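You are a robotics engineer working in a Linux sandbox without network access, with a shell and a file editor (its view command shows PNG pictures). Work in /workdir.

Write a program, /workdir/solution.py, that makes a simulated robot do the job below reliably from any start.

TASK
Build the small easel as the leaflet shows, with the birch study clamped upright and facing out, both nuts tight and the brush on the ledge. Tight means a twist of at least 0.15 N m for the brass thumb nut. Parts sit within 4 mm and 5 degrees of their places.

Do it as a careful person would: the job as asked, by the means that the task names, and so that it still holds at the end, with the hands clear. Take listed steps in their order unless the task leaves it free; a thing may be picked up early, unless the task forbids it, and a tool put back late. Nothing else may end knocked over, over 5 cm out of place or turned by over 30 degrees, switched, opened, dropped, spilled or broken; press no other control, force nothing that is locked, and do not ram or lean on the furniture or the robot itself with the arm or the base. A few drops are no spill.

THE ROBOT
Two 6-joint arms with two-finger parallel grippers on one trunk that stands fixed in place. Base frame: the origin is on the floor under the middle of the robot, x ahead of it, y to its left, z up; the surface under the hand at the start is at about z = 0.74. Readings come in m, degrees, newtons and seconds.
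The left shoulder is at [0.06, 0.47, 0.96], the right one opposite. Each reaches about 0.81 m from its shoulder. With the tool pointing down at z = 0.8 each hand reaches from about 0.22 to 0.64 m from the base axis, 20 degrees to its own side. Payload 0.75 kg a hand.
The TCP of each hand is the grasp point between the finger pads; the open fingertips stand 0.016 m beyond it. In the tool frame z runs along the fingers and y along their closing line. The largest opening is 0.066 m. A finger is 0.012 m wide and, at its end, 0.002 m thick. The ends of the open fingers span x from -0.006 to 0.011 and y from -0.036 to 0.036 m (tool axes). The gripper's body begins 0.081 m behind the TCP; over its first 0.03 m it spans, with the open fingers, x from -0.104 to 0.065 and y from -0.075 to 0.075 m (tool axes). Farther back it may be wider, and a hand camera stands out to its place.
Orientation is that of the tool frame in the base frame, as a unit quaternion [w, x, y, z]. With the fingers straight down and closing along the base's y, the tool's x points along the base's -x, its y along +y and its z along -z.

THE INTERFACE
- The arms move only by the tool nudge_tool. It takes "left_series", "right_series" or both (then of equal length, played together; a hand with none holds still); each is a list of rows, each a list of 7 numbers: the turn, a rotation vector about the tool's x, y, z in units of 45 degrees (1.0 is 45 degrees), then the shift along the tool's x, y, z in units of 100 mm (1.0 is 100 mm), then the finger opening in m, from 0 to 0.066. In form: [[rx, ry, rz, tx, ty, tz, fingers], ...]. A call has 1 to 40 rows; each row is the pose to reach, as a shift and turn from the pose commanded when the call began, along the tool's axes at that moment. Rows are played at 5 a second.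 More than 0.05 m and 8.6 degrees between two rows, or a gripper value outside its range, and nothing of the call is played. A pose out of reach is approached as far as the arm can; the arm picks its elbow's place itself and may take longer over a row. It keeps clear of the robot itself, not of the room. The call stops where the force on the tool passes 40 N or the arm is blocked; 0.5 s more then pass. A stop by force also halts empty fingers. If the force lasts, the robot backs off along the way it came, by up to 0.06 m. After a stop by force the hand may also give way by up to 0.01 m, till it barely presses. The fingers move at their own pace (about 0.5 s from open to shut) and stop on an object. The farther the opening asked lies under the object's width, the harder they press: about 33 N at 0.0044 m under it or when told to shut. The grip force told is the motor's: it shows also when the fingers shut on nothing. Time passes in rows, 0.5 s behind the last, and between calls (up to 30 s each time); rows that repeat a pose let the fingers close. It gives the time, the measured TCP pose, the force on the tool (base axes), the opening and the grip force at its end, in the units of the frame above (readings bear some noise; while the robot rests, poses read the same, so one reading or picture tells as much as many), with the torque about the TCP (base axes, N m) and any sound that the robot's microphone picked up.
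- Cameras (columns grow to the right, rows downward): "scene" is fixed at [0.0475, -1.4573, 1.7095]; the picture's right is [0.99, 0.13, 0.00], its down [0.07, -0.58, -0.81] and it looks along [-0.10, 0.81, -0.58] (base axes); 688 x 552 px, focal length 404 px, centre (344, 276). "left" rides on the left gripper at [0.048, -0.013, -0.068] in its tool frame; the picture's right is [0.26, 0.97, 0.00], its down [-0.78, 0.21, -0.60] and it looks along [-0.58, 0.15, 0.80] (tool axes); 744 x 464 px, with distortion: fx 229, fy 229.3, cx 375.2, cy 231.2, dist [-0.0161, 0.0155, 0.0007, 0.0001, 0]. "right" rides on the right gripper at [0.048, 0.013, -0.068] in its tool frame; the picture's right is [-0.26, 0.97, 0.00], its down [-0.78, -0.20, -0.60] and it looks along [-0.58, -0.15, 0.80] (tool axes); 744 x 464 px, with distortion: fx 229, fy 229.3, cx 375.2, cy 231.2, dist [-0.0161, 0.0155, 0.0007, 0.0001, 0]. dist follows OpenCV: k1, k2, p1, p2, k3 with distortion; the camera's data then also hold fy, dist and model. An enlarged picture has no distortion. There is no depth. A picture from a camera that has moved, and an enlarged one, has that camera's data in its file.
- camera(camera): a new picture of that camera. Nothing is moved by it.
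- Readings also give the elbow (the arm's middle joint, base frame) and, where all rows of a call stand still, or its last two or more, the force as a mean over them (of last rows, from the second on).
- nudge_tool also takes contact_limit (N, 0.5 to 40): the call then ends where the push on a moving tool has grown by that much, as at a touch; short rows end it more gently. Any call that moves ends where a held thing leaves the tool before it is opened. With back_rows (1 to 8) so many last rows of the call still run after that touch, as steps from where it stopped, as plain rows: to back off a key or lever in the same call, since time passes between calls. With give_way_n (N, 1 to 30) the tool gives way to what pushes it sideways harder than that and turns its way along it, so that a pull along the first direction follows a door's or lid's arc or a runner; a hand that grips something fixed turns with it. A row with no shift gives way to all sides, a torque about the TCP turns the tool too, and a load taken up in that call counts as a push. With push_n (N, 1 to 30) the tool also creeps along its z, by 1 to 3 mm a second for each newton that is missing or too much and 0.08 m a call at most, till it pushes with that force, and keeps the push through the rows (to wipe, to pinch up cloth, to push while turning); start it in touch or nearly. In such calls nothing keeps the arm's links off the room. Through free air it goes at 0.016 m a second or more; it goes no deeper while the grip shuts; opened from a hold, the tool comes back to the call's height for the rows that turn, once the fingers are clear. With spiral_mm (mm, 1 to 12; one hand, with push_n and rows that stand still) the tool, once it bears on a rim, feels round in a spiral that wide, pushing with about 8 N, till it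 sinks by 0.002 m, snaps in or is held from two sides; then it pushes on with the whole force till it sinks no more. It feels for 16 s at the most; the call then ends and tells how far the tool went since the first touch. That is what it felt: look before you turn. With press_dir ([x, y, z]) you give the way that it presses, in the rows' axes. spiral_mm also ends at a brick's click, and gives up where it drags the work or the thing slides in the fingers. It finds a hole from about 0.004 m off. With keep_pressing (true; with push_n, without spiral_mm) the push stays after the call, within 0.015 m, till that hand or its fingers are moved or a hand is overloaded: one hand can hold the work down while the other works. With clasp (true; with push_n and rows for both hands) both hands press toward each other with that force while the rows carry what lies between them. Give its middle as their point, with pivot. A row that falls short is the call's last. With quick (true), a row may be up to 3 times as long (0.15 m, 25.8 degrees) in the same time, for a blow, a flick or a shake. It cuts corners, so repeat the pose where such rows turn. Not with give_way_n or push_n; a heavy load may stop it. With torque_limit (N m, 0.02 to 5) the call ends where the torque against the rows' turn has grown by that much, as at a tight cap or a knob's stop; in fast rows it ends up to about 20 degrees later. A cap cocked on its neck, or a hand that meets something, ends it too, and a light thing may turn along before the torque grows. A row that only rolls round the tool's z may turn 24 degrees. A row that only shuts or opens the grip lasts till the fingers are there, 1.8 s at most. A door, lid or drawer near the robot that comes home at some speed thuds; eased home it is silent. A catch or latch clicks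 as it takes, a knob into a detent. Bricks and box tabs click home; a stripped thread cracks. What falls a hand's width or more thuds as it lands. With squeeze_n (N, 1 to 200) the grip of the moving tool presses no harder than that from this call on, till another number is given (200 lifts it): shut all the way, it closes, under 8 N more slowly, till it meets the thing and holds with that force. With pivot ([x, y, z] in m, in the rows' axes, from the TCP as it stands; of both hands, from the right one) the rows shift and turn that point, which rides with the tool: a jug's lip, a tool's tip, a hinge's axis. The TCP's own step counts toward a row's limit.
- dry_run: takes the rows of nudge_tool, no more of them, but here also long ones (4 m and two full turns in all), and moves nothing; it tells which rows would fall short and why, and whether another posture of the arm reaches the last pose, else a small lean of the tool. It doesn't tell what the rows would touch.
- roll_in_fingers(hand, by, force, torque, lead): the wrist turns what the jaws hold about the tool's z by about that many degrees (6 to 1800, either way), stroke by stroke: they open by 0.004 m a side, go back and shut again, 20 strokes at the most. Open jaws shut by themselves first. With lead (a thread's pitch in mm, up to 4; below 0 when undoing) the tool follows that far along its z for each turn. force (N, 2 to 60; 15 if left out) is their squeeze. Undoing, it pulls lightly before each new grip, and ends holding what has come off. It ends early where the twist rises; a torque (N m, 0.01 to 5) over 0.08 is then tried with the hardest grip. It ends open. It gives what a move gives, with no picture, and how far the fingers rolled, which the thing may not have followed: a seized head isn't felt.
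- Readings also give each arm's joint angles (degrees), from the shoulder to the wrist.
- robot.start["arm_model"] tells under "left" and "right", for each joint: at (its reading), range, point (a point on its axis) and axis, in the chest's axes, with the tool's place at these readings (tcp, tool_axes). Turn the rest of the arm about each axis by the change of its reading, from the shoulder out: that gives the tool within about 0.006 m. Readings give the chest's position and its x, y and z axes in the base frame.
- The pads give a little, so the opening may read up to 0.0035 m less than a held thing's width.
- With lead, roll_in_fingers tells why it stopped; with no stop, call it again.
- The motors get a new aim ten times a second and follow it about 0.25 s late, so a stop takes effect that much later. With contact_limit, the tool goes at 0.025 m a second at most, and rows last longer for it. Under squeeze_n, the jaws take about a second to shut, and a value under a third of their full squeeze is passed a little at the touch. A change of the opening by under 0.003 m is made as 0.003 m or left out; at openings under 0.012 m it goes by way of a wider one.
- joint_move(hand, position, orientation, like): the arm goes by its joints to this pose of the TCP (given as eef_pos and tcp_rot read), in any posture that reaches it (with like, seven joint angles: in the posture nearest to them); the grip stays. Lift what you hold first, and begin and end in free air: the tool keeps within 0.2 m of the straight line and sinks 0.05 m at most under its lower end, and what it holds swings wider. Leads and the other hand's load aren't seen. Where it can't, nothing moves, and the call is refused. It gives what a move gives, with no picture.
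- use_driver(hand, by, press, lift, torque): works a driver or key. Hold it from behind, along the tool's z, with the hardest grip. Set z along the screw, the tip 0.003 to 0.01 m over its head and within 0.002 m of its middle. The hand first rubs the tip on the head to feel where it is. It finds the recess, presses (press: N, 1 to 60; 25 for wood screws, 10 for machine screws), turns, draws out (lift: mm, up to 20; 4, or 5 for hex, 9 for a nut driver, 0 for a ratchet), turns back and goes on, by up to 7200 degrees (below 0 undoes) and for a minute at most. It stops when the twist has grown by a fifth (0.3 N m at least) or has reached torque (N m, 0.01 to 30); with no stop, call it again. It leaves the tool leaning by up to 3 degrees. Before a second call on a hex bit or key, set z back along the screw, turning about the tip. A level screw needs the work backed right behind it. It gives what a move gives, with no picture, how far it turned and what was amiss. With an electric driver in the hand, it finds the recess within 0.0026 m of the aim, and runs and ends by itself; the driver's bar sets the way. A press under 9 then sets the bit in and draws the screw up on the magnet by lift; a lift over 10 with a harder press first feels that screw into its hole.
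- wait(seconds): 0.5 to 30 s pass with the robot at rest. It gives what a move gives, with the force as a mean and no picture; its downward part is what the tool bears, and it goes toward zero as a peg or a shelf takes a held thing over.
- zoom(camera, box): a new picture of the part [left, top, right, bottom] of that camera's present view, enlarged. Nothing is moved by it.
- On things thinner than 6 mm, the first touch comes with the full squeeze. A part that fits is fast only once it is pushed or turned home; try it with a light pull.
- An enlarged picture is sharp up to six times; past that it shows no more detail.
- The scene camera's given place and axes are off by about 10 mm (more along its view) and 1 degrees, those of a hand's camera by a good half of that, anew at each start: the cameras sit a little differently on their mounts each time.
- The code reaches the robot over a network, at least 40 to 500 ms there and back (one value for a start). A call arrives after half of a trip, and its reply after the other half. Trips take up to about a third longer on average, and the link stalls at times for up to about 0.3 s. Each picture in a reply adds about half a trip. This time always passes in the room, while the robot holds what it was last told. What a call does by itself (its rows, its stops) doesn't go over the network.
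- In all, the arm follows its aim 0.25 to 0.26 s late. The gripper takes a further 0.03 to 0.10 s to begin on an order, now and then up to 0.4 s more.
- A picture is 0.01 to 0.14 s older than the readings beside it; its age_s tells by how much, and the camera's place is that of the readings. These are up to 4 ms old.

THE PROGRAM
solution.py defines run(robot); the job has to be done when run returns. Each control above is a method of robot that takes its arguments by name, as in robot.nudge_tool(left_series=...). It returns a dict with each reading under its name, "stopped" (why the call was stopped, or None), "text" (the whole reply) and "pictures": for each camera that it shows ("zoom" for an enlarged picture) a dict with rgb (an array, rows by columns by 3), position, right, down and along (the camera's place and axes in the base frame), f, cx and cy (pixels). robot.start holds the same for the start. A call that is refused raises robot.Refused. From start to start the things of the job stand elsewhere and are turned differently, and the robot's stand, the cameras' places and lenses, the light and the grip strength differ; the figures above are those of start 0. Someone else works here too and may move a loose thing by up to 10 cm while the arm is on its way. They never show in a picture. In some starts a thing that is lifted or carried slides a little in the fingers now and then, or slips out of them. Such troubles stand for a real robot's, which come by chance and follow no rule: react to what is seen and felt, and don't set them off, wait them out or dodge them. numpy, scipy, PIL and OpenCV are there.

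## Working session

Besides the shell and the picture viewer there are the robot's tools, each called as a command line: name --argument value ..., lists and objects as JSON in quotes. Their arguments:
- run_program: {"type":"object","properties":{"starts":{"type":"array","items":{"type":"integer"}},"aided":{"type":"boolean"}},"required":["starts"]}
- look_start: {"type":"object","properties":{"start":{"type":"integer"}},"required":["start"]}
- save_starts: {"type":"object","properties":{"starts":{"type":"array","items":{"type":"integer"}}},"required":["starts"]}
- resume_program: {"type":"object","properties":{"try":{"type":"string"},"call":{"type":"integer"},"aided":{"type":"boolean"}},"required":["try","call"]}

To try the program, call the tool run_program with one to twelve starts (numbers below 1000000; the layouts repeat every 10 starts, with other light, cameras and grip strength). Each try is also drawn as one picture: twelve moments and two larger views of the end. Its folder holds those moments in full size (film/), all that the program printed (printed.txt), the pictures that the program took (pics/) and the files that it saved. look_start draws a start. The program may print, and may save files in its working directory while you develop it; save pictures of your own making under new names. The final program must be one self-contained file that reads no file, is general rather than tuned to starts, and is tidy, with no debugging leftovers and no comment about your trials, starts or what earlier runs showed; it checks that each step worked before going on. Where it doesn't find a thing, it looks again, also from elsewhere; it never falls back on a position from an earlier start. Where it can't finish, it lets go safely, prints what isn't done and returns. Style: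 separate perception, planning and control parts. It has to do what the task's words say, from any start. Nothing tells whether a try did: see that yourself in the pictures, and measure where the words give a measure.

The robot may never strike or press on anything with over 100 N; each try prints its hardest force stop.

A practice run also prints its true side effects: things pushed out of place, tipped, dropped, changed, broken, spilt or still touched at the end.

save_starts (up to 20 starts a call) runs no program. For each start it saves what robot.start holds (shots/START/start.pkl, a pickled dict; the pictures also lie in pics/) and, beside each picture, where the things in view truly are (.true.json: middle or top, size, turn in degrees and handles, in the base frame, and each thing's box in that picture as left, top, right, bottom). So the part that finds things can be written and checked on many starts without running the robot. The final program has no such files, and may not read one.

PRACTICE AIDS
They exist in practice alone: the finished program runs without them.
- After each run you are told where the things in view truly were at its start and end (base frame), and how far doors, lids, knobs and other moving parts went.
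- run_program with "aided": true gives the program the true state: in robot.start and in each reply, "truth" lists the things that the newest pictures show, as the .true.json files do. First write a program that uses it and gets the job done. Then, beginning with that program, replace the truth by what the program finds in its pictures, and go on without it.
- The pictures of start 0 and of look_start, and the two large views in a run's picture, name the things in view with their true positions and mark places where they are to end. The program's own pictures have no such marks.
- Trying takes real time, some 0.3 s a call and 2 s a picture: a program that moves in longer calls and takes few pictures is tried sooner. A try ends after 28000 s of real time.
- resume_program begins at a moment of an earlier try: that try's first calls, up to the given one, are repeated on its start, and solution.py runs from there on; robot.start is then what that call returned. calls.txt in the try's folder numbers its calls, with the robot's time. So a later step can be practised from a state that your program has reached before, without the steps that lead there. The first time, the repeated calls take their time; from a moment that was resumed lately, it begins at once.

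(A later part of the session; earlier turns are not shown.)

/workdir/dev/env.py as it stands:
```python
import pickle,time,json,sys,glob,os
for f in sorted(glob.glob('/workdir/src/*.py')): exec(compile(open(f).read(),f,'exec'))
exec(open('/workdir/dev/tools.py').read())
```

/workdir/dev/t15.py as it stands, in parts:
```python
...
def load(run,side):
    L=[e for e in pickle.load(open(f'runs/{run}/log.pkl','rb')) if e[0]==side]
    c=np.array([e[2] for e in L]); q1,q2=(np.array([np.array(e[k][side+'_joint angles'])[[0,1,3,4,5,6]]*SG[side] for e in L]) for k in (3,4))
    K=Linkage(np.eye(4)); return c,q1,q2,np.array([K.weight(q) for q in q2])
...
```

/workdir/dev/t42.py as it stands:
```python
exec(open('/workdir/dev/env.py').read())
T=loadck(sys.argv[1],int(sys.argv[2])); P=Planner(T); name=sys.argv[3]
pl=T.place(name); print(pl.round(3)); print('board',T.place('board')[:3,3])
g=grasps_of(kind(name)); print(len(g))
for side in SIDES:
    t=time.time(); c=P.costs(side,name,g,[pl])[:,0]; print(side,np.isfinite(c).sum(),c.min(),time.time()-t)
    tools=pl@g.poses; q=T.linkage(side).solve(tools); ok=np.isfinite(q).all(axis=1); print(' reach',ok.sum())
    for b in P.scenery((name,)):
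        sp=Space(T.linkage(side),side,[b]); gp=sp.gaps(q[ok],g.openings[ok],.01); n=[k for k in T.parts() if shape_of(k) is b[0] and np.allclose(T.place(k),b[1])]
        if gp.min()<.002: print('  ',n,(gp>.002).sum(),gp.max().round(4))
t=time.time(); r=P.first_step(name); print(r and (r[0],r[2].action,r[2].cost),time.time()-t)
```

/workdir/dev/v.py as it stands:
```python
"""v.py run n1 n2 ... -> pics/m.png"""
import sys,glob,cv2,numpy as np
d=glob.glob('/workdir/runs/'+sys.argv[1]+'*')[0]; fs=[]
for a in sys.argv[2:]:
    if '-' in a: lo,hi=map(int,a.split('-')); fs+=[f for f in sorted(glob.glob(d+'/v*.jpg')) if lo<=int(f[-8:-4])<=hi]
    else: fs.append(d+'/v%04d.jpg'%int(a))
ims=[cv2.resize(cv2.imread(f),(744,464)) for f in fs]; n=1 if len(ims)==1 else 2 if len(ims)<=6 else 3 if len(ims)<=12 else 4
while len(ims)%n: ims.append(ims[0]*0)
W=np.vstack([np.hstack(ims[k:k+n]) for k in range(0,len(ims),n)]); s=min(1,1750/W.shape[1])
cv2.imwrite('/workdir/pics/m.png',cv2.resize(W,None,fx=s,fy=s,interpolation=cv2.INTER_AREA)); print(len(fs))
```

```bash
cd /workdir; sed -i 's/^pl=T.place(name); print(pl.round(3))/np.set_printoptions(precision=4); pl=T.place(name); print(pl.round(4),middle_of(name,pl))/' dev/t42.py; python dev/t42.py 030_start35 729 "nut 2" | head -6; cat src/h_*.py src/g_*.py
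```

```text
[[-0.0194  0.8617 -0.507   0.3036]
 [ 0.1545 -0.4984 -0.8531  0.0056]
 [-0.9878 -0.0949 -0.1234  0.7565]
 [ 0.      0.      0.      1.    ]] [ 0.2996 -0.0012  0.7556]
board [ 0.4383 -0.1224  0.751 ]
3456
# ============================================================================
# PERCEPTION 4: looking through the hands' cameras
# ============================================================================

FAIR, GOOD, SUPPORTED = 0.55, 0.76, 0.16


class Eyes:
    """Takes pictures, and brings what they show into the tracker."""

    def __init__(self, robot, tracker):
        self.robot, self.tracker = robot, tracker
        self.lens = {side: Picture(robot.start["pictures"][side]) for side in SIDES}
        self.tint = {side: np.zeros(2) for side in SIDES}

    def picture(self, side, points=None):
        """A picture that is enlarged on some points of the room, or the whole view."""
        lens = self.lens[side]
        middle, half = lens.size / 2, lens.size / 2
        if points is not None:
            seen = apply(inv(self.tracker.place(side + " camera")), np.reshape(points, (-1, 3)))
            pixels = np.clip(lens.project(seen), 0, lens.size)
            low, high = pixels.min(axis=0) - 8, pixels.max(axis=0) + 8
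            half = half * np.clip(((high - low) / lens.size).max(), 1 / 6, 1)
            middle = np.clip((low + high) / 2, half, lens.size - half)
        reply = self.robot.zoom(camera=side, box=[int(round(v)) for v in np.r_[middle - half, middle + half]])
        return Picture(reply["pictures"]["zoom"], self.tint[side])

    def bodies(self, side, without=()):
        """All that can hide a part from a camera: shapes and their poses in the camera's axes."""
        tracker, bodies = self.tracker, []
        for name in tracker.parts():
            if name not in without:
                bodies.append((shape_of(name), tracker.place(name)))
        for arm in (side, OTHER[side]):
            bodies.append((finger_shadows(round(1000 * tracker.opening[arm])), tracker.place(arm)))
        frames = tracker.linkage(OTHER[side]).frames(tracker.angles(OTHER[side]))
        bodies += [(HANDS[OTHER[side]], frames[6]), (LINKS[1], frames[1]), (LINKS[2], frames[2])]
        back = inv(tracker.place(side + " camera"))
        return [(shape, back @ place) for shape, place in bodies]

    def shadows(self, side, name):
        return [solid for shape, place in self.bodies(side, (name,)) for solid in shape.solids_at(place, 0.0003)]

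    def calibrate(self, side):
        """Learns how the camera is mounted from the ends of its own fingers."""
        tracker, camera = self.tracker, side + " camera"
        tips = finger_tips(tracker.opening[side])
        picture = self.picture(side, apply(tracker.place(side), tips.corners * [1.5, 1.25, 1]))
        fit = fit_shape(picture, tips, *tracker.belief(camera, side))
        if fit and fit.quality > GOOD:
            tracker.take(camera, side, fit)
            return True
        return False

    def balance(self, side, picture):
        """Takes the board's colour as grey from now on."""
        grid = np.stack(np.meshgrid(*(np.linspace(-0.9, 0.9, 30) * half for half in BOARD_HALF), [0]), axis=-1).reshape(-1, 3)
        points = apply(self.tracker.belief(side + " camera", "board")[0], grid)
        points = points[(points[:, 2] > 0.05) & picture.contains(picture.project(points), 2)]
        points = points[~hidden(points, self.shadows(side, "board"))]
        if len(points) > 100:
            self.tint[side] = picture.tint = picture.tint + np.median(picture.hues(picture.sample(picture.project(points)[None])[0]), axis=1)

    def fit(self, side, picture, name, slack, move=np.eye(4)):
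        prior, covariance = self.tracker.belief(side + " camera", name)
        return fit_shape(picture, shape_of(name), prior @ move, covariance + slack, self.shadows(side, name))

    def slips(self, name):
        """Long ways that a held part may have slid along the fingers or swung round them, in its own axes."""
        pinch = inv(self.tracker.local[name]) @ shift(*PINCH)
        length = np.eye(3)[shape_of(name).size.argmax()]
        swings = [pinch @ ry(sign * angle) @ inv(pinch) for angle in (18, 36, 54, 72) for sign in (1, -1)]
        return swings + [shift(*sign * way * length) for way in (0.015, 0.03, 0.045) for sign in (1, -1)]

    def slacks(self, name):
        """How far a part may have got from where it was: left alone, after a touch, and after a slip or a push."""
        shape, tracker = shape_of(name), self.tracker
        parent = tracker.parent[name]
        if parent in SIDES:
            carry = adjoint(inv(tracker.local[name]) @ shift(*PINCH))
            widths = (0.1, 0.1), ((1.2, 0.2, 1.2), (0.6, 2, 0.6)), ((5, 1, 5), (4, 9, 3))
            return [carry @ spread(*width) @ carry.T for width in widths]
        if parent == "base":
            widths = (0.02, 0.02), (0.3, 0.3), (3, 3)
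        elif name in ("base", "board"):
            widths = (0, 0), ((0.5, 0.5, 0), (0, 0, 0.2)), ((7, 7, 0), (0, 0, 4))
        else:
            widths = (0.02, 0.02), ((1.5, 1.5, 0.1), (0.1, 0.1, 1)), ((8, 8, 3), (5, 5, 8))
        return [shape.spread(*width, inv(tracker.place(name))) for width in widths]

    def measure(self, side, picture, name, touched=False):
        """Refines a part's pose, and tells whether the picture confirmed it. None where too little of the part is in view."""
        def worth(fit):
            return fit.quality - 0.35 * (touched and name != "base" and fit.support < SUPPORTED)

        slacks = self.slacks(name)
        best, used = self.fit(side, picture, name, slacks[touched]), slacks[touched]
        if best is None or best.count < 12:
            return None
        tries = [(np.eye(4), 0)] if worth(best) < (GOOD if touched else FAIR) else []
        if touched and self.tracker.parent[name] in SIDES:
            tries += [(move, GOOD) for move in self.slips(name)]
        count = best.count
        for move, least in tries:
            if not least or worth(best) < FAIR + 0.05:
                wide = self.fit(side, picture, name, slacks[2], move)
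                if wide and worth(wide) > max(worth(best) + 0.1, least) and wide.count > 0.6 * count:
                    best, used = wide, slacks[2] * (25 if least else 1)
        sound = worth(best) > FAIR
        if sound:
            self.tracker.loosen(name, used)
            self.tracker.take(side + " camera", name, best)
        return sound

    def look(self, side, names, points, touched=()):
        """Measures the base and the named parts in a new picture of some points. Gives the parts that it showed."""
        picture = self.picture(side, points)
        names = [name for name in dict.fromkeys(["base", *names]) if self.tracker.knows(name)]
        return {name for name in names if self.measure(side, picture, name, name in touched)}

    def whole(self, name, grow=0.008):
        """Points of the room that enclose a part."""
        shape = shape_of(name)
        corners = shape.corners.reshape(-1, 3)
        return apply(self.tracker.place(name), corners + np.sign(corners - shape.centre) * grow)

    def rest(self, name):
        """Tells the tracker that a part lies flat, where it seems to and is well on the board."""
        tracker = self.tracker
        place = tracker.place(name)
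        flat, middle = flat_near(name, place), middle_of(name, place)
        inside = name in ("base", "board") or np.all(np.abs(apply(inv(tracker.place("board")), middle)[:2]) < BOARD_HALF - 0.03)
        rise = abs(middle_of(name, flat)[2] - middle[2])
        if name != "brush" and inside and (name == "base" or apart(flat, place)[1] < 6 and rise < 0.005):
            axes = pose(inv(flat), shape_of(name).centre)
            tracker.assume("room", name, flat, spread((200, 200, 0.25), (0.12, 0.12, 200)), axes)

    def shown(self, side, covered, points):
        """Which points (camera axes) are in the camera's whole view, and not at a covered pixel."""
        pixels = self.lens[side].project(points)
        inside = self.lens[side].contains(pixels, 12) & (points[..., 2] > 0.02)
        columns, rows = np.moveaxis(pixels * inside[..., None], -1, 0).astype(int)
        return inside & ~covered[rows, columns]

    def identify(self, side, name, guesses, least):
        """Enlarges the spot of some guesses (poses in the room) and enters the one that fits, if any does."""
        tracker, shape, camera = self.tracker, shape_of(name), side + " camera"
        reach = np.array(list(itertools.product((-0.014, 0.014), repeat=3)))
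        picture = self.picture(side, apply(guesses[0], shape.corners).reshape(-1, 1, 3) + reach)
        back, others = inv(tracker.place(camera)), self.shadows(side, name)
        doubt = shape.spread(8 if name == "base" else 3.5, 3 if shape.size.max() > 0.1 else 8)
        enough = FAIR + (0.07 if kind(name) == "nut" else 0.17)

        def best_of(places):
            fits = [fit_shape(picture, shape, back @ place, doubt, others) for place in places]
            whole = [fit for fit in fits if fit and fit.count > (least - 0.25) * len(Outline(picture, shape, fit.place))]
            return max(whole, key=lambda fit: fit.quality, default=None)

        fit = best_of(guesses)
        if kind(name) == "nut" and not (fit and fit.quality > enough):
            fit = best_of(guesses + leaning_nuts(guesses[0]))
        if not (fit and fit.quality > enough):
            return False
        tracker.add(name, "room", tracker.place(camera) @ fit.place, shape.spread(40, 10))
        tracker.take(camera, name, fit)
        self.rest(name)
        return True

    def search(self, side, picture, name, covered, thorough):
        """Looks for a part anywhere in the whole view: lying in its usual way or, if thorough, in any.
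        Gives the poses at which it may lie but does not show well enough."""
        tracker, camera, hints = self.tracker, self.tracker.place(side + " camera"), []
        solids = [solid for part in tracker.parts() if part not in ("board", name) and tracker.parent[part] != name
                  for solid in shape_of(part).solids_at(tracker.belief(side + " camera", part)[0])]
        if tracker.knows("board") and name not in STANDS:
            solids += FITTINGS.solids_at(tracker.belief(side + " camera", "board")[0])
        zone = zone_over(tracker.place("board"), 0.12 if thorough else 0.03) if tracker.knows("board") else zone_over(IN_FRONT, 0.1)
        explained = covered | silhouette(picture, solids)
        guesses = candidates(picture, camera, name, explained, 4 if thorough else 1, zone)
        if name in STANDS:
            guesses = [tracker.place("board") @ stand for stand in STANDS[name]] + (guesses if thorough or name != "study" else [])
        if name in tracker.lost:
            guesses = guesses[:8] + [tracker.lost[name]] + guesses[8:]
        least = 0.6 if name == "base" else 0.75 if thorough else 0.9
        for _ in range(4 if thorough else 3 if name in tracker.lost else 2):
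            near = [np.linalg.norm(middle_of(name, guess)[:2] - middle_of(name, guesses[0])[:2]) < 0.04 for guess in guesses]
            if guesses and self.shown(side, covered, apply(inv(camera) @ guesses[0], shape_of(name).point)).mean() < least:
                hints.append(guesses[0])
            elif guesses and self.identify(side, name, list(itertools.compress(guesses, near))[:8], least):
                return []
            guesses = [guess for guess, tried in zip(guesses, near) if not tried]
        return hints[:1]

    def covered(self, side, own=False):
        """The pixels of the whole view that the robot covers, or only the camera's own hand."""
        bodies = self.bodies(side, self.tracker.parts())[:1 if own else None]
        return silhouette(self.lens[side], [solid for shape, place in bodies for solid in shape.solids_at(place)])

    def survey(self, side, wanted, thorough=False):
        """Measures all known parts in the whole view and searches it for the wanted ones.
        Gives points of the room that deserve a better look."""
        tracker, picture, hints = self.tracker, self.picture(side), []
        covered = self.covered(side)[:picture.size[1], :picture.size[0]]
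        if not tracker.knows("base"):
            hints = [apply(place, SHAPES["base"].point) for place in self.search(side, picture, "base", covered, False)]
        if not tracker.knows("base"):
            return hints
        if not tracker.knows("board"):
            tracker.add("board", "room", tracker.place("base") @ BOARD_FROM_BASE, spread((12, 12, 0.05), (0.02, 0.02, 2)))
        self.balance(side, picture)
        for name in ["base", "board"] + [name for name in tracker.children("room") if name not in ("base", "board")]:
            self.measure(side, picture, name)
        for name in wanted:
            if not tracker.knows(name):
                hints += [apply(place, shape_of(name).point) for place in self.search(side, picture, name, covered, thorough)]
        return hints


# ============================================================================
# PERCEPTION 3: searching a picture for a part that lies about
# ============================================================================

CELL = 0.0025
Zone = collections.namedtuple("Zone", "corner mask")


def silhouette(picture, solids, stride=4):
    """The pixels behind which one of some solids (camera axes) lies."""
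    columns, rows = (np.arange(0, size, stride) + (stride - 1) / 2 for size in picture.size)
    rays = (np.stack(np.meshgrid(columns, rows), axis=-1).reshape(-1, 2) - picture.centre) / picture.f
    mask = hidden(np.c_[rays, np.ones(len(rays))], solids).reshape(len(rows), -1).astype(np.uint8)
    mask = cv2.resize(cv2.dilate(mask, np.ones((3, 3), np.uint8)), None, fx=stride, fy=stride, interpolation=cv2.INTER_NEAREST)
    return mask[:picture.size[1], :picture.size[0]].astype(bool)


def evidence_of(picture, name, explained):
    """How far each pixel speaks for the part's colour. Hidden and explained pixels say little."""
    material = shape_of(name).material
    if material == "any":
        value = 1 - picture.looks_like("board", picture.rgb)
    else:
        value = picture.looks_like(material, picture.rgb)
    if material not in ("any", "teal"):
        warmth, greenness = picture.hues(picture.rgb)
        light = ramp(greenness / np.maximum(warmth, 0.1), -0.08, 0.06)
        value = value * (1 - 0.7 * light if material == "dark wood" else 0.3 + 0.7 * light)
    value = np.maximum(value, 0.3 * picture.looks_like("robot", picture.rgb))
    return np.where(explained, 0.15, value).astype(np.float32)


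def from_above(picture, camera, image, zone, height):
    """An image as it would lie on a level plane over a zone: rows run along y and columns along x."""
    to_camera, size = inv(camera) @ shift(*zone.corner, height), zone.mask.shape[::-1]
    lens = np.array([[picture.f, 0, picture.centre[0]], [0, picture.f, picture.centre[1]], [0, 0, 1]])
    mapping = lens @ to_camera[:3, [0, 1, 3]] @ np.diag([CELL, CELL, 1])
    image = cv2.GaussianBlur(image, (0, 0), max(0.5, 0.4 * CELL * picture.f / abs(camera[2, 3] - height)))
    plane = cv2.warpPerspective(image, mapping, size, flags=cv2.INTER_LINEAR | cv2.WARP_INVERSE_MAP, borderValue=0.15)
    columns, rows = np.meshgrid(*map(np.arange, size))
    seen = (mapping[2, 0] * columns + mapping[2, 1] * rows + mapping[2, 2] > 0.02) & zone.mask
    return np.where(seen, plane, 0.15).astype(np.float32)


@functools.lru_cache(maxsize=None)
def footprint(part, way, yaw):
    """A template that rewards the footprint of a lying part and punishes a band round it."""
    shape, fine = SHAPES[part], 3
    half = int(np.linalg.norm(shape.size) / 2 / CELL) + 6
    inside = np.zeros((fine * (2 * half + 1),) * 2, np.uint8)
    if part == "nut":
        cv2.circle(inside, (len(inside) // 2,) * 2, int(0.45 * shape.size[0] / CELL * fine), 1, -1)
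    else:
        coloured = shape.corners[:-1] if part == "brush" else shape.corners
        for corners in apply(laid(part, rz(yaw) @ WAYS_TO_LIE[part][way]), coloured):
            cv2.fillConvexPoly(inside, cv2.convexHull(np.rint(corners[:, :2] / CELL * fine + len(inside) // 2).astype(np.int32)), 1)
    away = cv2.distanceTransform(1 - inside, cv2.DIST_L2, 3) * CELL / fine
    band = (away > 0.004) & (away < 0.011)
    template = (inside / inside.sum() - 0.7 * band / band.sum()).astype(np.float32)
    return cv2.resize(template, (2 * half + 1,) * 2, interpolation=cv2.INTER_AREA) * fine ** 2


def candidates(picture, camera, name, explained, ways, zone):
    """Poses in the room at which the part may lie, in one of its first few ways. The best come first."""
    part, evidence, found = kind(name), evidence_of(picture, name, explained), []
    count = 1 if part == "nut" else 4 * int(max(9, 90 * SHAPES[part].size.max()))
    for number, way in enumerate(WAYS_TO_LIE[part][:ways]):
        raised = 0.006 * (part == "brush")
        height = 2 * (middle_of(part, laid(part, way))[2] - BOARD_TOP)
        low, high = (from_above(picture, camera, evidence, zone, BOARD_TOP + raised + share * height) for share in (0.2, 0.6))
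        plane, peaks = np.minimum(low, high), []
        for yaw in np.arange(count) * 360 / count:
            score = cv2.filter2D(plane, -1, footprint(part, number, yaw), borderType=cv2.BORDER_CONSTANT)
            for _ in range(3):
                _, best, _, cell = cv2.minMaxLoc(score)
                peaks.append((best, yaw, zone.corner + CELL * np.array(cell)))
                cv2.circle(score, cell, 10, 0, -1)
        kept = []
        for best, yaw, spot in sorted(peaks, key=lambda peak: -peak[0]):
            if best > 0.42 and all(np.linalg.norm(spot - other) > 0.04 or abs(wrap(yaw - turned)) > 50 for _, turned, other in kept):
                kept.append((best, yaw, spot))
        found += [(best, shift(z=raised) @ laid(part, rz(yaw) @ way, *spot)) for best, yaw, spot in kept]
    return [place for _, place in sorted(found, key=lambda entry: -entry[0])]


def zone_over(board, margin):
    """The search cells on a board's pose and up to margin round it."""
    half = np.abs(board[:2, :2]) @ (BOARD_HALF + margin)
    cells = np.stack(np.meshgrid(*(np.arange(-size, size, CELL) for size in half)), axis=-1)
    return Zone(board[:2, 3] - half, np.all(np.abs(cells @ board[:2, :2]) < BOARD_HALF + margin, axis=-1))


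def leaning_nuts(place):
    """A nut that rolled off the board's edge may lean any way."""
    middle = middle_of("nut", place)
    turns = [rz(yaw) @ ry(tilt) for tilt in (30, 55, 80, 105, 130) for yaw in range(0, 360, 30)] + [rx(180)]
    return [pose(rotation, middle - 0.003 * EZ) @ shift(*-SHAPES["nut"].centre) for rotation in turns]


def flat_near(name, place):
    """The nearest pose in which the part lies flat on the board."""
    up = place[2, :3]
    axis = place[:3, np.abs(up).argmax()] * np.sign(up[np.abs(up).argmax()])
    level = turn(unit(np.cross(axis, EZ)) * angle_between(axis, EZ)) @ place
    return laid(name, level, *middle_of(name, place)[:2])
```

```bash
cd /workdir; for s in 31 32; do echo == $s; awk '/STEP 1$/{f=1} /STEP 3$/{f=0} f' runs/030_start$s/log.txt | grep -v "CHECKP\|> find\|> let_go\|> reach_for\|> watch\|grip .* 3[67]" | sed 's/ \+/ /g; s/ \[\[.*//; s/ F \[.*//' | cut -d' ' -f2,4- | cut -c1-150 | head -70; done
```

```text
== 31
28 STEP 1
28 > visit nut 1
29 move left 395mm err [0.4 1. 0.3] 0.3deg
30 see 30 left BAD-base 0.07/32/s0.01 nut 1 0.68/142
30 PLAN nut 1 [left,pinch[-1. 0.6 9.6] z[ 0.5 -0.3 -0.8] y[0.5 0.9 0. ],lay 1.2] [-45. 48. 80. -40. 67. 123.]
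32 move left 21mm err [-0.5 0.1 -1.1] 0.2deg
33 see 33 left base 0.74/25 nut 1 0.66/146
34 move left 29mm err [0.7 1. 0.2] 0.1deg
35 see 35 left base 0.70/25 nut 1 0.63/148
36 move left 2mm err [-0.5 -0.2 -1. ] 0.3deg
37 move left 19mm err [-0.4 0.3 0.2] 0.4deg
38 grip left 0.0 -> 23.5 20.0
39 move left 55mm err [ 0.5 0.7 -0.7] 0.3deg
40 see 40 left nut 1 0.63/113
40 PLAN nut 1 [left,pinch[-1.9 1.4 10.8] z[ 0.5 -0.3 -0.8] y[ 0.5 0.9 -0. ],lay 0.4] [-46. 38. 101. -57. 43. 111.]
40 > lay left nut 1 lay 0.4
41 move left 282mm err [0.4 0.3 0.3] 0.3deg
42 see 42 left base 0.85/434 board 0.79/61 nut 1 0.76/40
43 move left 47mm err [-1.1 -0. -1.2] 0.3deg
44 see 44 left nut 1 0.67/113
45 move left 14mm contact err [-0.3 -2.2 4.3] 0.8deg
48 move left 50mm contact err [-0.7 -0.1 -0.2] 0.2deg
49 see 49 left nut 1 0.63/148
49 STEP 2
49 > visit nut 2
50 move left 286mm err [-0.4 0. -0.7] 0.2deg
51 see 51 left BAD-nut 2 0.16/140/s0.05
52 move right 330mm err [ 1.3 -0.7 0.7] 0.2deg
53 see 53 right nut 2 0.62/140
53 PLAN nut 2 [left,pinch[ 0.2 -0.1 9.5] z[ 0.9 -0.5 -0.1] y[-0.5 -0.9 0. ],lay 0.7] [-24. 52. 61. 8. 66. -90.]
53 > park right
54 move right 569mm err [ 0.4 -0.2 -0.2] 0.3deg
55 move left 41mm err [-0.5 0.1 -0.6] 0.3deg
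57 see 57 left nut 2 0.68/148
58 move left 8mm err [ 0.5 0.7 -0.2] 0.3deg
59 move left 30mm err [ 0.1 -0.6 -0.9] 0.2deg
60 see 60 left nut 2 0.70/146
61 move left 20mm err [ 0.4 0.5 -0.5] 0.2deg
62 grip left 0.0 -> 23.5 20.6
63 move left 55mm err [ 0.7 -0.3 0.8] 0.2deg
64 see 64 left nut 2 0.69/109
64 PLAN nut 2 None None
64 TROUBLE there is no way to handle the nut 2
66 see 66 left base 0.73/59
66 PLAN nut 2 [left,pinch[-0.4 0.1 10.1] z[ 0.9 -0.5 -0.1] y[-0.5 -0.9 0. ],lay 0.6] [ -27. 46. 73. 7. 64. -120.]
66 > lay left nut 2 lay 0.6
67 ! nudge_tool stopped in row 10 (left hand): the held thing left the tool; the commanded pose is now the measured one
67 > resume
69 move left 156mm STOPPED err [ 78.5 -103.4 -9.6] 136.0deg
69 TROUBLE the left arm was stopped on its way
72 grip left 8.0 -> 8.1 0.1
73 move left 50mm contact err [-0.4 -0.4 0.5] 0.2deg
74 see 74 left base 0.83/287
75 grip left 66.0 -> 65.5 0.1
77 move left 328mm err [-0.7 -0.5 2.1] 0.3deg
79 see 78 left base 0.90/302 board 0.99/175 study 0.92/161 ledge 0.78/239 mast 1.00/98 upright 1 0.97/112 upright 2 0.90/107 rail 0.95/52 clamp 0.91/4
80 move left 105mm err [-0.3 0.6 3.5] 0.2deg
81 see 81 left base 0.81/248 board 0.93/226 study 0.87/44 ledge 0.68/208 mast 0.92/134 upright 1 0.62/101 upright 2 0.76/63 rail 0.95/165 clamp 0.80/5
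82 move left 242mm err [ 0.2 -0. -2.6] 0.2deg
84 see 83 left base 1.00/30 board 0.95/245 mast 1.00/88 upright 1 0.77/109 upright 2 0.99/81 rail 0.79/91 nut 1 0.72/13
86 move right 217mm err [-0.3 -0.4 -1.3] 0.2deg
88 see 87 right base 0.83/270 board 0.99/178 study 0.87/209 ledge 0.68/244 mast 1.00/92 upright 1 0.98/110 upright 2 0.99/115 rail 0.94/34 clamp 0.75/
89 move left 160mm err [-0.1 -0.2 0.2] 0.1deg
90 see 90 left base 0.85/227 board 0.82/170/s0.14 study 0.84/53 ledge 0.68/169 mast 0.94/65 upright 1 1.00/74 upright 2 0.97/110 rail 0.81/103 clamp 0
91 move left 41mm err [-0.4 -1.1 -0.7] 0.1deg
93 see 92 left base 0.95/174 board 0.84/127 study 0.86/83 ledge 0.69/21 mast 0.85/128 upright 1 0.98/108 upright 2 0.97/98 rail 0.93/99
94 move right 38mm err [0.4 0. 0.3] 0.2deg
95 see 95 right base 0.83/342 board 0.99/170 study 0.85/135 ledge 0.74/239 clamp 0.79/73 brush 0.99/38
96 move left 33mm err [ 0.7 0.2 -0.4] 0.1deg
98 see 97 left board 0.92/212 mast 0.88/143 upright 1 0.98/82 upright 2 0.96/47 rail 0.93/109 nut 1 0.74/22 brush 1.00/29
== 32
27 STEP 1
27 STEP 2
27 > visit nut 2
28 move left 418mm err [1.3 0.4 2.9] 0.5deg
29 see 29 left nut 2 0.62/132
29 PLAN nut 2 [left,pinch[ 0. 0. 12.] z[ 1. -0. 0.] y[-0. -1. 0.],lay 2.0] [-59. 54. 58. 15. 60. 26.]
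32 move left 24mm err [ 0.5 -0.5 -0.1] 0.1deg
33 see 33 left nut 2 0.67/139
34 move left 29mm err [ 0.6 -0.7 0.5] 0.1deg
35 see 35 left nut 2 0.67/143
36 move left 20mm err [ 0.3 -0.6 -0.2] 0.2deg
37 grip left 0.0 -> 23.3 27.3
38 move left 55mm err [-0.9 0.5 -2.5] 0.6deg
39 see 39 left nut 2 0.72/106
39 PLAN nut 2 [left,pinch[-0.3 -0.5 12.7] z[1. 0. 0.] y[ 0. -1. 0.],lay 0.3] [-48. 31. 104. 1. 45. 118.]
39 > lay left nut 2 lay 0.3
40 move left 340mm err [ 0.9 -0.5 0.5] 0.5deg
41 see 41 left base 0.77/68 board 1.00/35 nut 2 0.78/48
42 move left 44mm err [ 0.2 -1.8 1.4] 0.2deg
43 move left 2mm err [-0. -1.1 0.8] 0.2deg
44 see 44 left nut 2 0.71/106
45 move left 16mm contact err [-0.1 -1.6 5.3] 0.3deg
48 move left 50mm contact err [-0.4 1.2 -1.3] 0.2deg
49 see 49 left nut 2 0.63/140
49 PLAN nut 2 [left,pinch[ 0.6 -0. 6.6] z[ 0.9 -0. 0.4] y[0. 1. 0.],hand over 1.4] [ -49. 29. 90. -133. 39. 127.]
50 move left 24mm err [-0. -0.5 0.7] 0.2deg
52 see 52 left nut 2 0.63/154
53 move left 25mm err [ 0. 0.7 -0.4] 0.3deg
54 see 54 left nut 2 0.64/154
55 move left 20mm err [-0.5 -0.4 0.4] 0.2deg
56 grip left 0.0 -> 0.0 19.3
59 move left 50mm contact err [-1.2 0.1 -0.6] 0.3deg
59 TROUBLE the fingers did not close on the nut 2
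61 see 61 right base 0.91/663
61 PLAN nut 2 [left,pinch[0.7 0.1 6.7] z[0.9 0.2 0.5] y[-0.2 1. 0. ],hand over 1.2] [-72. 24. 87. 72. 51. -81.]
62 move left 12mm err [ 0.2 -0.2 0.1] 0.2deg
63 see 63 left BAD-nut 2 0.29/147/s0.09
63 > visit nut 2
64 move left 11mm err [-0.1 0.2 0.5] 0.3deg
65 see 65 left BAD-nut 2 0.30/154/s0.14
66 move right 235mm err [-1.8 0.3 0.2] 0.4deg
67 see 67 right BAD-nut 2 0.22/94/s0.11
67 TROUBLE the nut 2 is not where it was
69 see 69 right base 0.79/392
70 grip left 66.0 -> 66.0 0.0
71 move right 318mm err [-0.1 -0.4 -1.7] 0.3deg
73 see 72 right base 0.85/295 board 0.83/151 study 0.93/61 ledge 0.69/277 upright 1 0.98/90 upright 2 0.98/115 clamp 0.86/58 nut 1 0.61/15 mast 1.00/1
73 see 73 right nut 2 0.67/108
73 PLAN nut 2 None None
73 TROUBLE there is no way to handle the nut 2
75 see 75 right base 0.85/595
75 PLAN nut 2 None None
75 TROUBLE there is no way to handle the nut 2
77 see 77 right base 0.86/595
77 PLAN nut 2 None None
77 TROUBLE there is no way to handle the nut 2
79 see 79 right base 0.86/595
79 PLAN nut 2 None None
79 TROUBLE there is no way to handle the nut 2
79 TROUBLE the nut 2 is not put by
```

```bash
cd /workdir; ls runs/030_start31 | grep -v "^v0\|^ck"; python dev/v.py 030_start32 29 39 44 49 52 54 63 73; python dev/t42.py 030_start32 49 "nut 2" | head -5;  python dev/t42.py 030_start32 75 "nut 2" | head -12
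```

```text
calls.txt
film
film.png
log.txt
pics
printed.txt
solution.py
8
[[-0.002  -0.2393  0.9709  0.331 ]
 [-0.0054  0.9709  0.2393  0.1585]
 [-1.     -0.0048 -0.0032  0.7662]
 [ 0.      0.      0.      1.    ]] [0.3388 0.1604 0.7662]
board [ 0.4926 -0.0627  0.751 ]
[[ 0.0474 -0.8302  0.5554  0.3398]
 [-0.0223  0.555   0.8316  0.1583]
 [-0.9986 -0.0518  0.0078  0.7577]
 [ 0.      0.      0.      1.    ]] [0.3442 0.1649 0.7578]
board [ 0.4929 -0.0623  0.751 ]
3456
left 0 inf 0.08155035972595215
 reach 1273
   [] 284 0.01
   [] 880 0.01
   ['base'] 1266 0.01
   ['board'] 26 0.0037
```

View /workdir/pics/m.png

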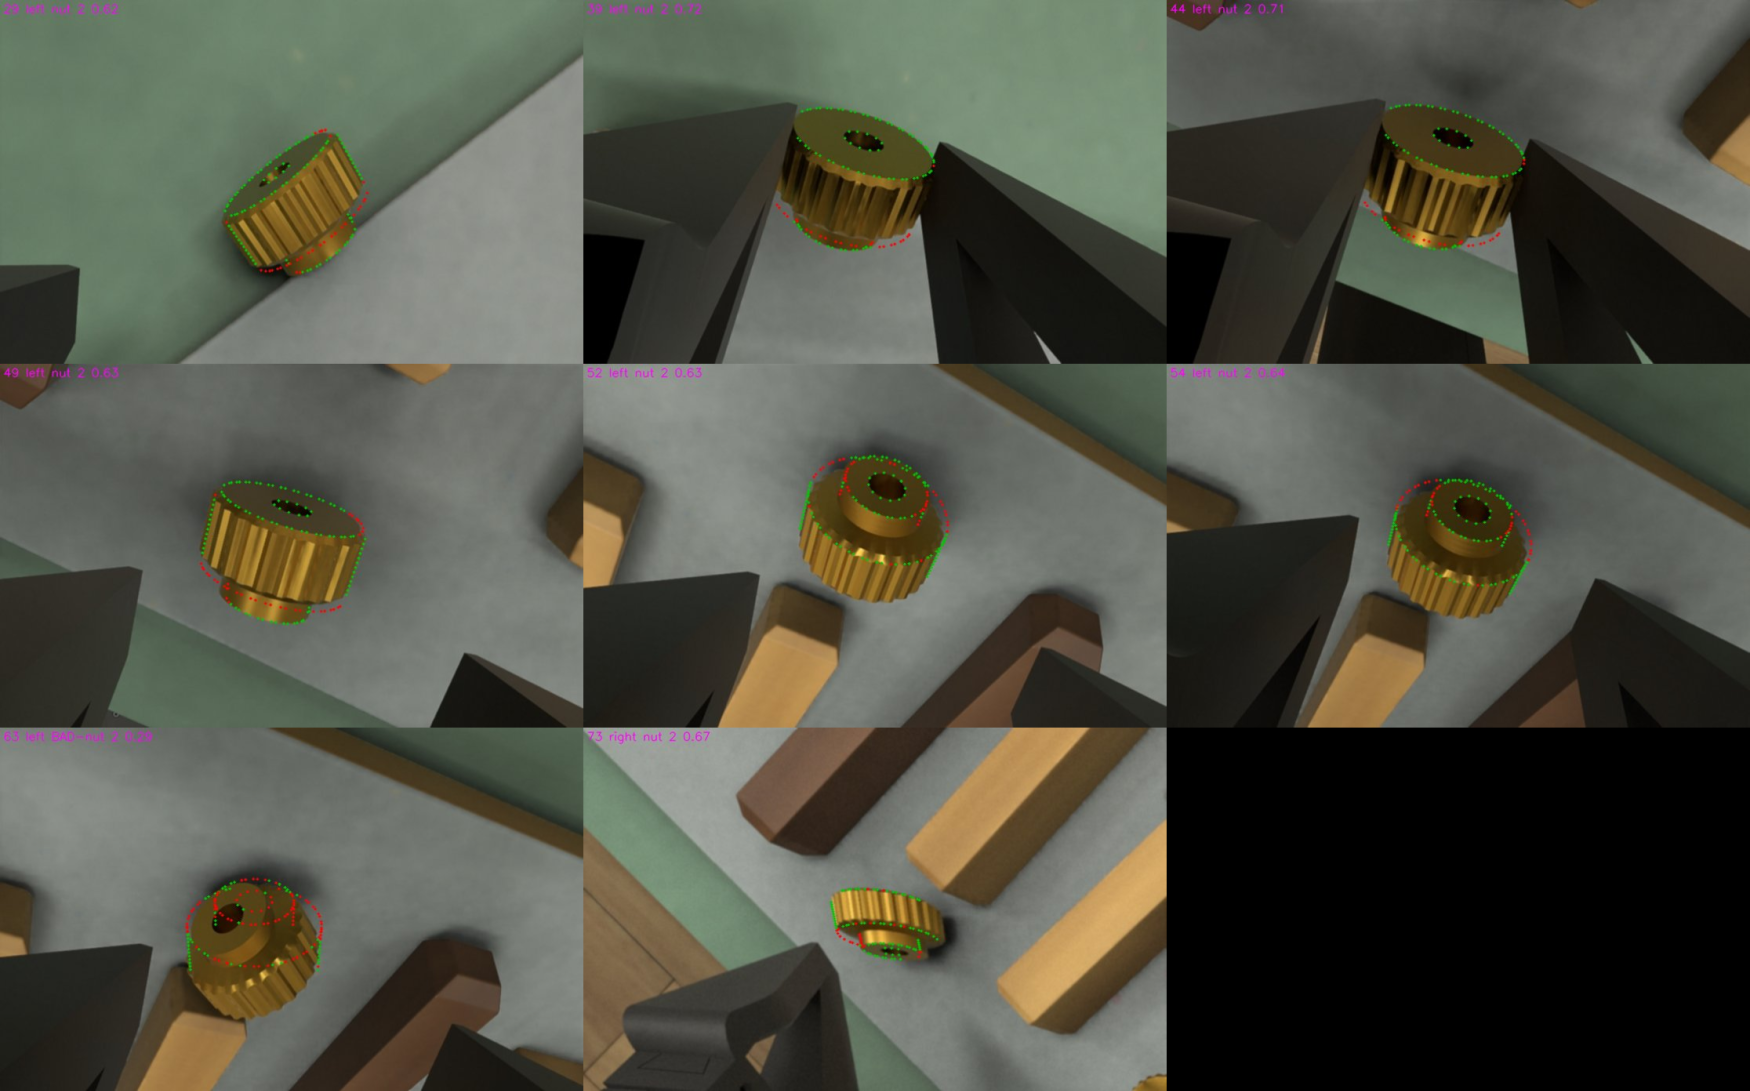

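```bash
cd /workdir; cat dev/t31.py; cat src/b_*.py | sed -n 1,133p; python - <<'E'
import json,glob
f=sorted(glob.glob('/workdir/shots/*/pics/*.true.json'))[0]
for t in json.load(open(f)) if isinstance(json.load(open(f)),list) else json.load(open(f)).get('things',[]):
    if 'nut' in str(t): print(t)
E
```

```text
exec(open('dev/env.py').read())
run,name=sys.argv[1:3]; ims=[]
for n in map(int,sys.argv[3:]):
    side,pic,T=loadview(run,n); E=offline_eyes(T,pic); sl=E.slacks(name)
    fs=[E.fit(side,pic,name,s) for s in sl[1:]]
    print(n,side,' | '.join('%.2f/%d s%.2f %s'%(f.quality,f.count,f.support,to_twist(inv(T.belief(side+' camera',name)[0])@f.place)*U) for f in fs if f))
    if fs[0]: ims.append(overlay(pic,[(fs[0].outline,fs[0].agree)],str(n)))
sheet(ims,"pics/m.png",3 if len(ims)>4 else 2,.75 if len(ims)>4 else 1.1)
# ============================================================================
# SHAPES of the easel's parts and of the robot's hand
# ============================================================================


class Shape:
    """Convex solids, and points along their edges. Builders take millimetres."""

    def __init__(self, material, pitch=1.5):
        self.material, self.pitch = material, pitch / 1000
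        self.solids, self.rows, self.frames, self.halves = [], [], [], []

    def line(self, frame, a, b, first, second, radius=0.0, side=0, slack=0.12):
        """An edge between two faces' normals, or one side (1 or -1) of a round rod."""
        a, b = apply(frame, np.array([a, b]) / 1000)
        first, second = np.array([first, second]) @ frame[:3, :3].T
        count = max(1, int(np.linalg.norm(b - a) / self.pitch - 0.5))
        inset = 0 if side else radius / 1000 * (first + second) / (1 + first @ second)
        points = a - inset + (b - a) * ((np.arange(count) + 1.0) / (count + 1))[:, None]
        facts = np.r_[unit(b - a), first, second, radius / 1000, side, (slack + 0.12 * radius * (not side)) / 1000]
        self.rows.append(np.c_[points, np.tile(facts, (count, 1)), np.arange(count)])

    def solid(self, frame, corners, normals, inset):
        """Adds a solid that hides what lies behind it, and the block round it that can collide."""
        low, high = corners.min(axis=0) / 1000, corners.max(axis=0) / 1000
        self.frames.append(frame @ shift(*(low + high) / 2))
        self.halves.append((high - low) / 2)
        corners, normals = apply(frame, corners / 1000), np.vstack([normals, -EZ, EZ]) @ frame[:3, :3].T
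        planes = np.c_[normals, (corners @ normals.T).max(axis=0) - inset / 1000]
        self.solids.append((planes, self.frames[-1][:3, 3], np.linalg.norm(self.halves[-1])))

    def loft(self, sections, frame=np.eye(4), radius=0.3, edges=True, slack=0.12, ends=(True, True)):
        """A convex solid through rectangles (z, x0, x1, y0, y1)."""
        rings = np.array([[(x0, y0, z), (x1, y0, z), (x1, y1, z), (x0, y1, z)] for z, x0, x1, y0, y1 in sections], float)
        faces = unit(np.cross(np.roll(rings, -1, axis=1)[:-1] - rings[:-1], rings[1:] - rings[:-1]))
        self.solid(frame, rings.reshape(-1, 3), faces.reshape(-1, 3), 0.25 + 0.45 * radius)
        if edges:
            layers = np.vstack([[[-EZ] * 4], faces, [[EZ] * 4]])
            for level, ring in enumerate(rings):
                for k in range(4):
                    if (level == 0 and ends[0]) or (level == len(rings) - 1 and ends[1]):
                        self.line(frame, ring[k], ring[(k + 1) % 4], layers[level, k], layers[level + 1, k], radius, 0, slack)
                    if level:
                        self.line(frame, rings[level - 1, k], ring[k], layers[level, k], layers[level, k - 1], radius, 0, slack)
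        return self

    def box(self, x, y, z, **options):
        return self.loft([(z[0], *x, *y), (z[1], *x, *y)], **options)

    def rim(self, outline, z, up, frame=np.eye(4), hole=True, slack=0.12, bevel=0.0):
        """The rim of a hole, or of a disc, in a face that looks up (1) or down (-1). Beyond a bevel the same stuff shows."""
        start = len(self.rows)
        for a, b in zip(outline, np.roll(outline, -1, axis=0)):
            wall = unit([b[1] - a[1], a[0] - b[0], 0]) * (-1 if hole else 1)
            self.line(frame, [*a, z], [*b, z], EZ * up, unit(wall + EZ * up * bevel), slack=slack)
        if len(outline) > 4:
            arcs = np.array_split(np.vstack(self.rows[start:]), 4)
            self.rows[start:] = [np.c_[arc[:, :-1], np.arange(len(arc))] for arc in arcs]
        return self

    def rod(self, profile, frame=np.eye(4), edges=True, slack=0.15):
        """A round solid through circles (z, radius)."""
        around = np.c_[circle(1, 12), np.zeros(12)]
        for (z0, r0), (z1, r1) in zip(profile, profile[1:]):
            self.solid(frame, np.vstack([around * min(r0, r1) + EZ * z for z in (z0, z1)]), around, 0.3 + 0.05 * min(r0, r1))
            for side in (1, -1) if edges else ():
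                self.line(frame, (0, 0, z0), (0, 0, z1), EX, EY, r0, side, slack)
                row = self.rows[-1]
                row[:, 12] = np.linspace(r0, r1, len(row) + 2)[1:-1] / 1000
        return self

    def done(self):
        """Drops the edge points at which two solids join, and packs the rest."""
        rows = np.vstack(self.rows) if self.rows else np.zeros((0, 16))
        edge = np.repeat(np.arange(len(self.rows)), [len(row) for row in self.rows]).astype(int)
        keep = np.ones(len(rows), bool)
        for out, back in ((rows[:, 6:9], rows[:, 9:12]), (rows[:, 9:12], rows[:, 6:9])):
            probe = rows[:, :3] + out * (rows[:, 12:13] + 0.0015) - back * 0.001
            for planes, _, _ in self.solids:
                inside = (probe @ planes[:, :3].T < planes[:, 3]).all(axis=1)
                own = ((rows[:, :3] - (out + back) * 0.001) @ planes[:, :3].T < planes[:, 3]).all(axis=1)
                keep &= ~inside | own | (rows[:, 13] != 0)
        self.frames, self.halves = np.array(self.frames), np.array(self.halves)
        signs = np.array(list(itertools.product((-1, 1), repeat=3)))
        self.corners = np.array([apply(frame, signs * half) for frame, half in zip(self.frames, self.halves)])
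        low, high = self.corners.min(axis=(0, 1)), self.corners.max(axis=(0, 1))
        self.centre, self.size = (low + high) / 2, high - low
        rows, self.edge = rows[keep], edge[keep]
        self.point, self.direction, self.first, self.second = np.split(rows[:, :12], 4, axis=1)
        self.radius, self.side, self.slack, self.rank = rows[:, 12], rows[:, 13], rows[:, 14], rows[:, 15].astype(int)
        return self

    def spread(self, millimetres, degrees, axes=np.eye(4)):
        """Covariance of a twist that is given about the shape's centre, in the axes of a rotation."""
        carry = adjoint(pose(axes, self.centre))
        return carry @ spread(millimetres, degrees) @ carry.T

    def solids_at(self, place, grow=0.0):
        result = []
        for planes, centre, radius in self.solids:
            normals = planes[:, :3] @ place[:3, :3].T
            result.append((np.c_[normals, planes[:, 3] + normals @ place[:3, 3] + grow], apply(place, centre), radius + 2 * grow))
        return result

    def contour(self, eye):
        """Seen from eye: the edge points, their outward sides, which are silhouettes, which show."""
        sight = unit(eye - self.point)
        first, second = (np.einsum("ij,ij->i", sight, normal) for normal in (self.first, self.second))
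        round_rod = self.side != 0
        against_air = (np.minimum(first, second) < 0.03) | round_rod
        across, middle = unit(np.cross(sight, self.direction)), unit(self.first + self.second)
        sign = np.where(round_rod, self.side, np.sign(np.einsum("ij,ij->i", across, middle)))
        outward = np.where(against_air[:, None], across * sign[:, None], middle)
        seen = (np.maximum(first, second) > 0.08) | round_rod
        seen &= np.abs(np.einsum("ij,ij->i", sight, self.direction)) < 0.97
        if self.material in ("finger", "board"):
            seen &= against_air
        return self.point + outward * self.radius[:, None], outward, against_air, seen


def rectangle(x, y, half_x, half_y):
    return np.array([(-1, -1), (1, -1), (1, 1), (-1, 1)]) * (half_x, half_y) + (x, y)


def circle(radius, count, y=0.0):
    angles = np.arange(count) * 2 * np.pi / count
    return np.c_[np.cos(angles) * radius, np.sin(angles) * radius + y]


def span(half, middle=0.0):
    return middle - half, middle + half


{'name': 'brass thumb nut', 'centre': [0.629, 0.217, 0.759], 'size': [0.025, 0.025, 0.016], 'yaw': -128.0, 'tilt': 0, 'foot_top_z': [0.751, 0.767], 'box': [346, 247, 359, 260]}
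{'name': 'brass thumb nut', 'centre': [0.621, 0.068, 0.759], 'size': [0.025, 0.025, 0.016], 'yaw': -179.0, 'tilt': 0, 'foot_top_z': [0.751, 0.767]}
```

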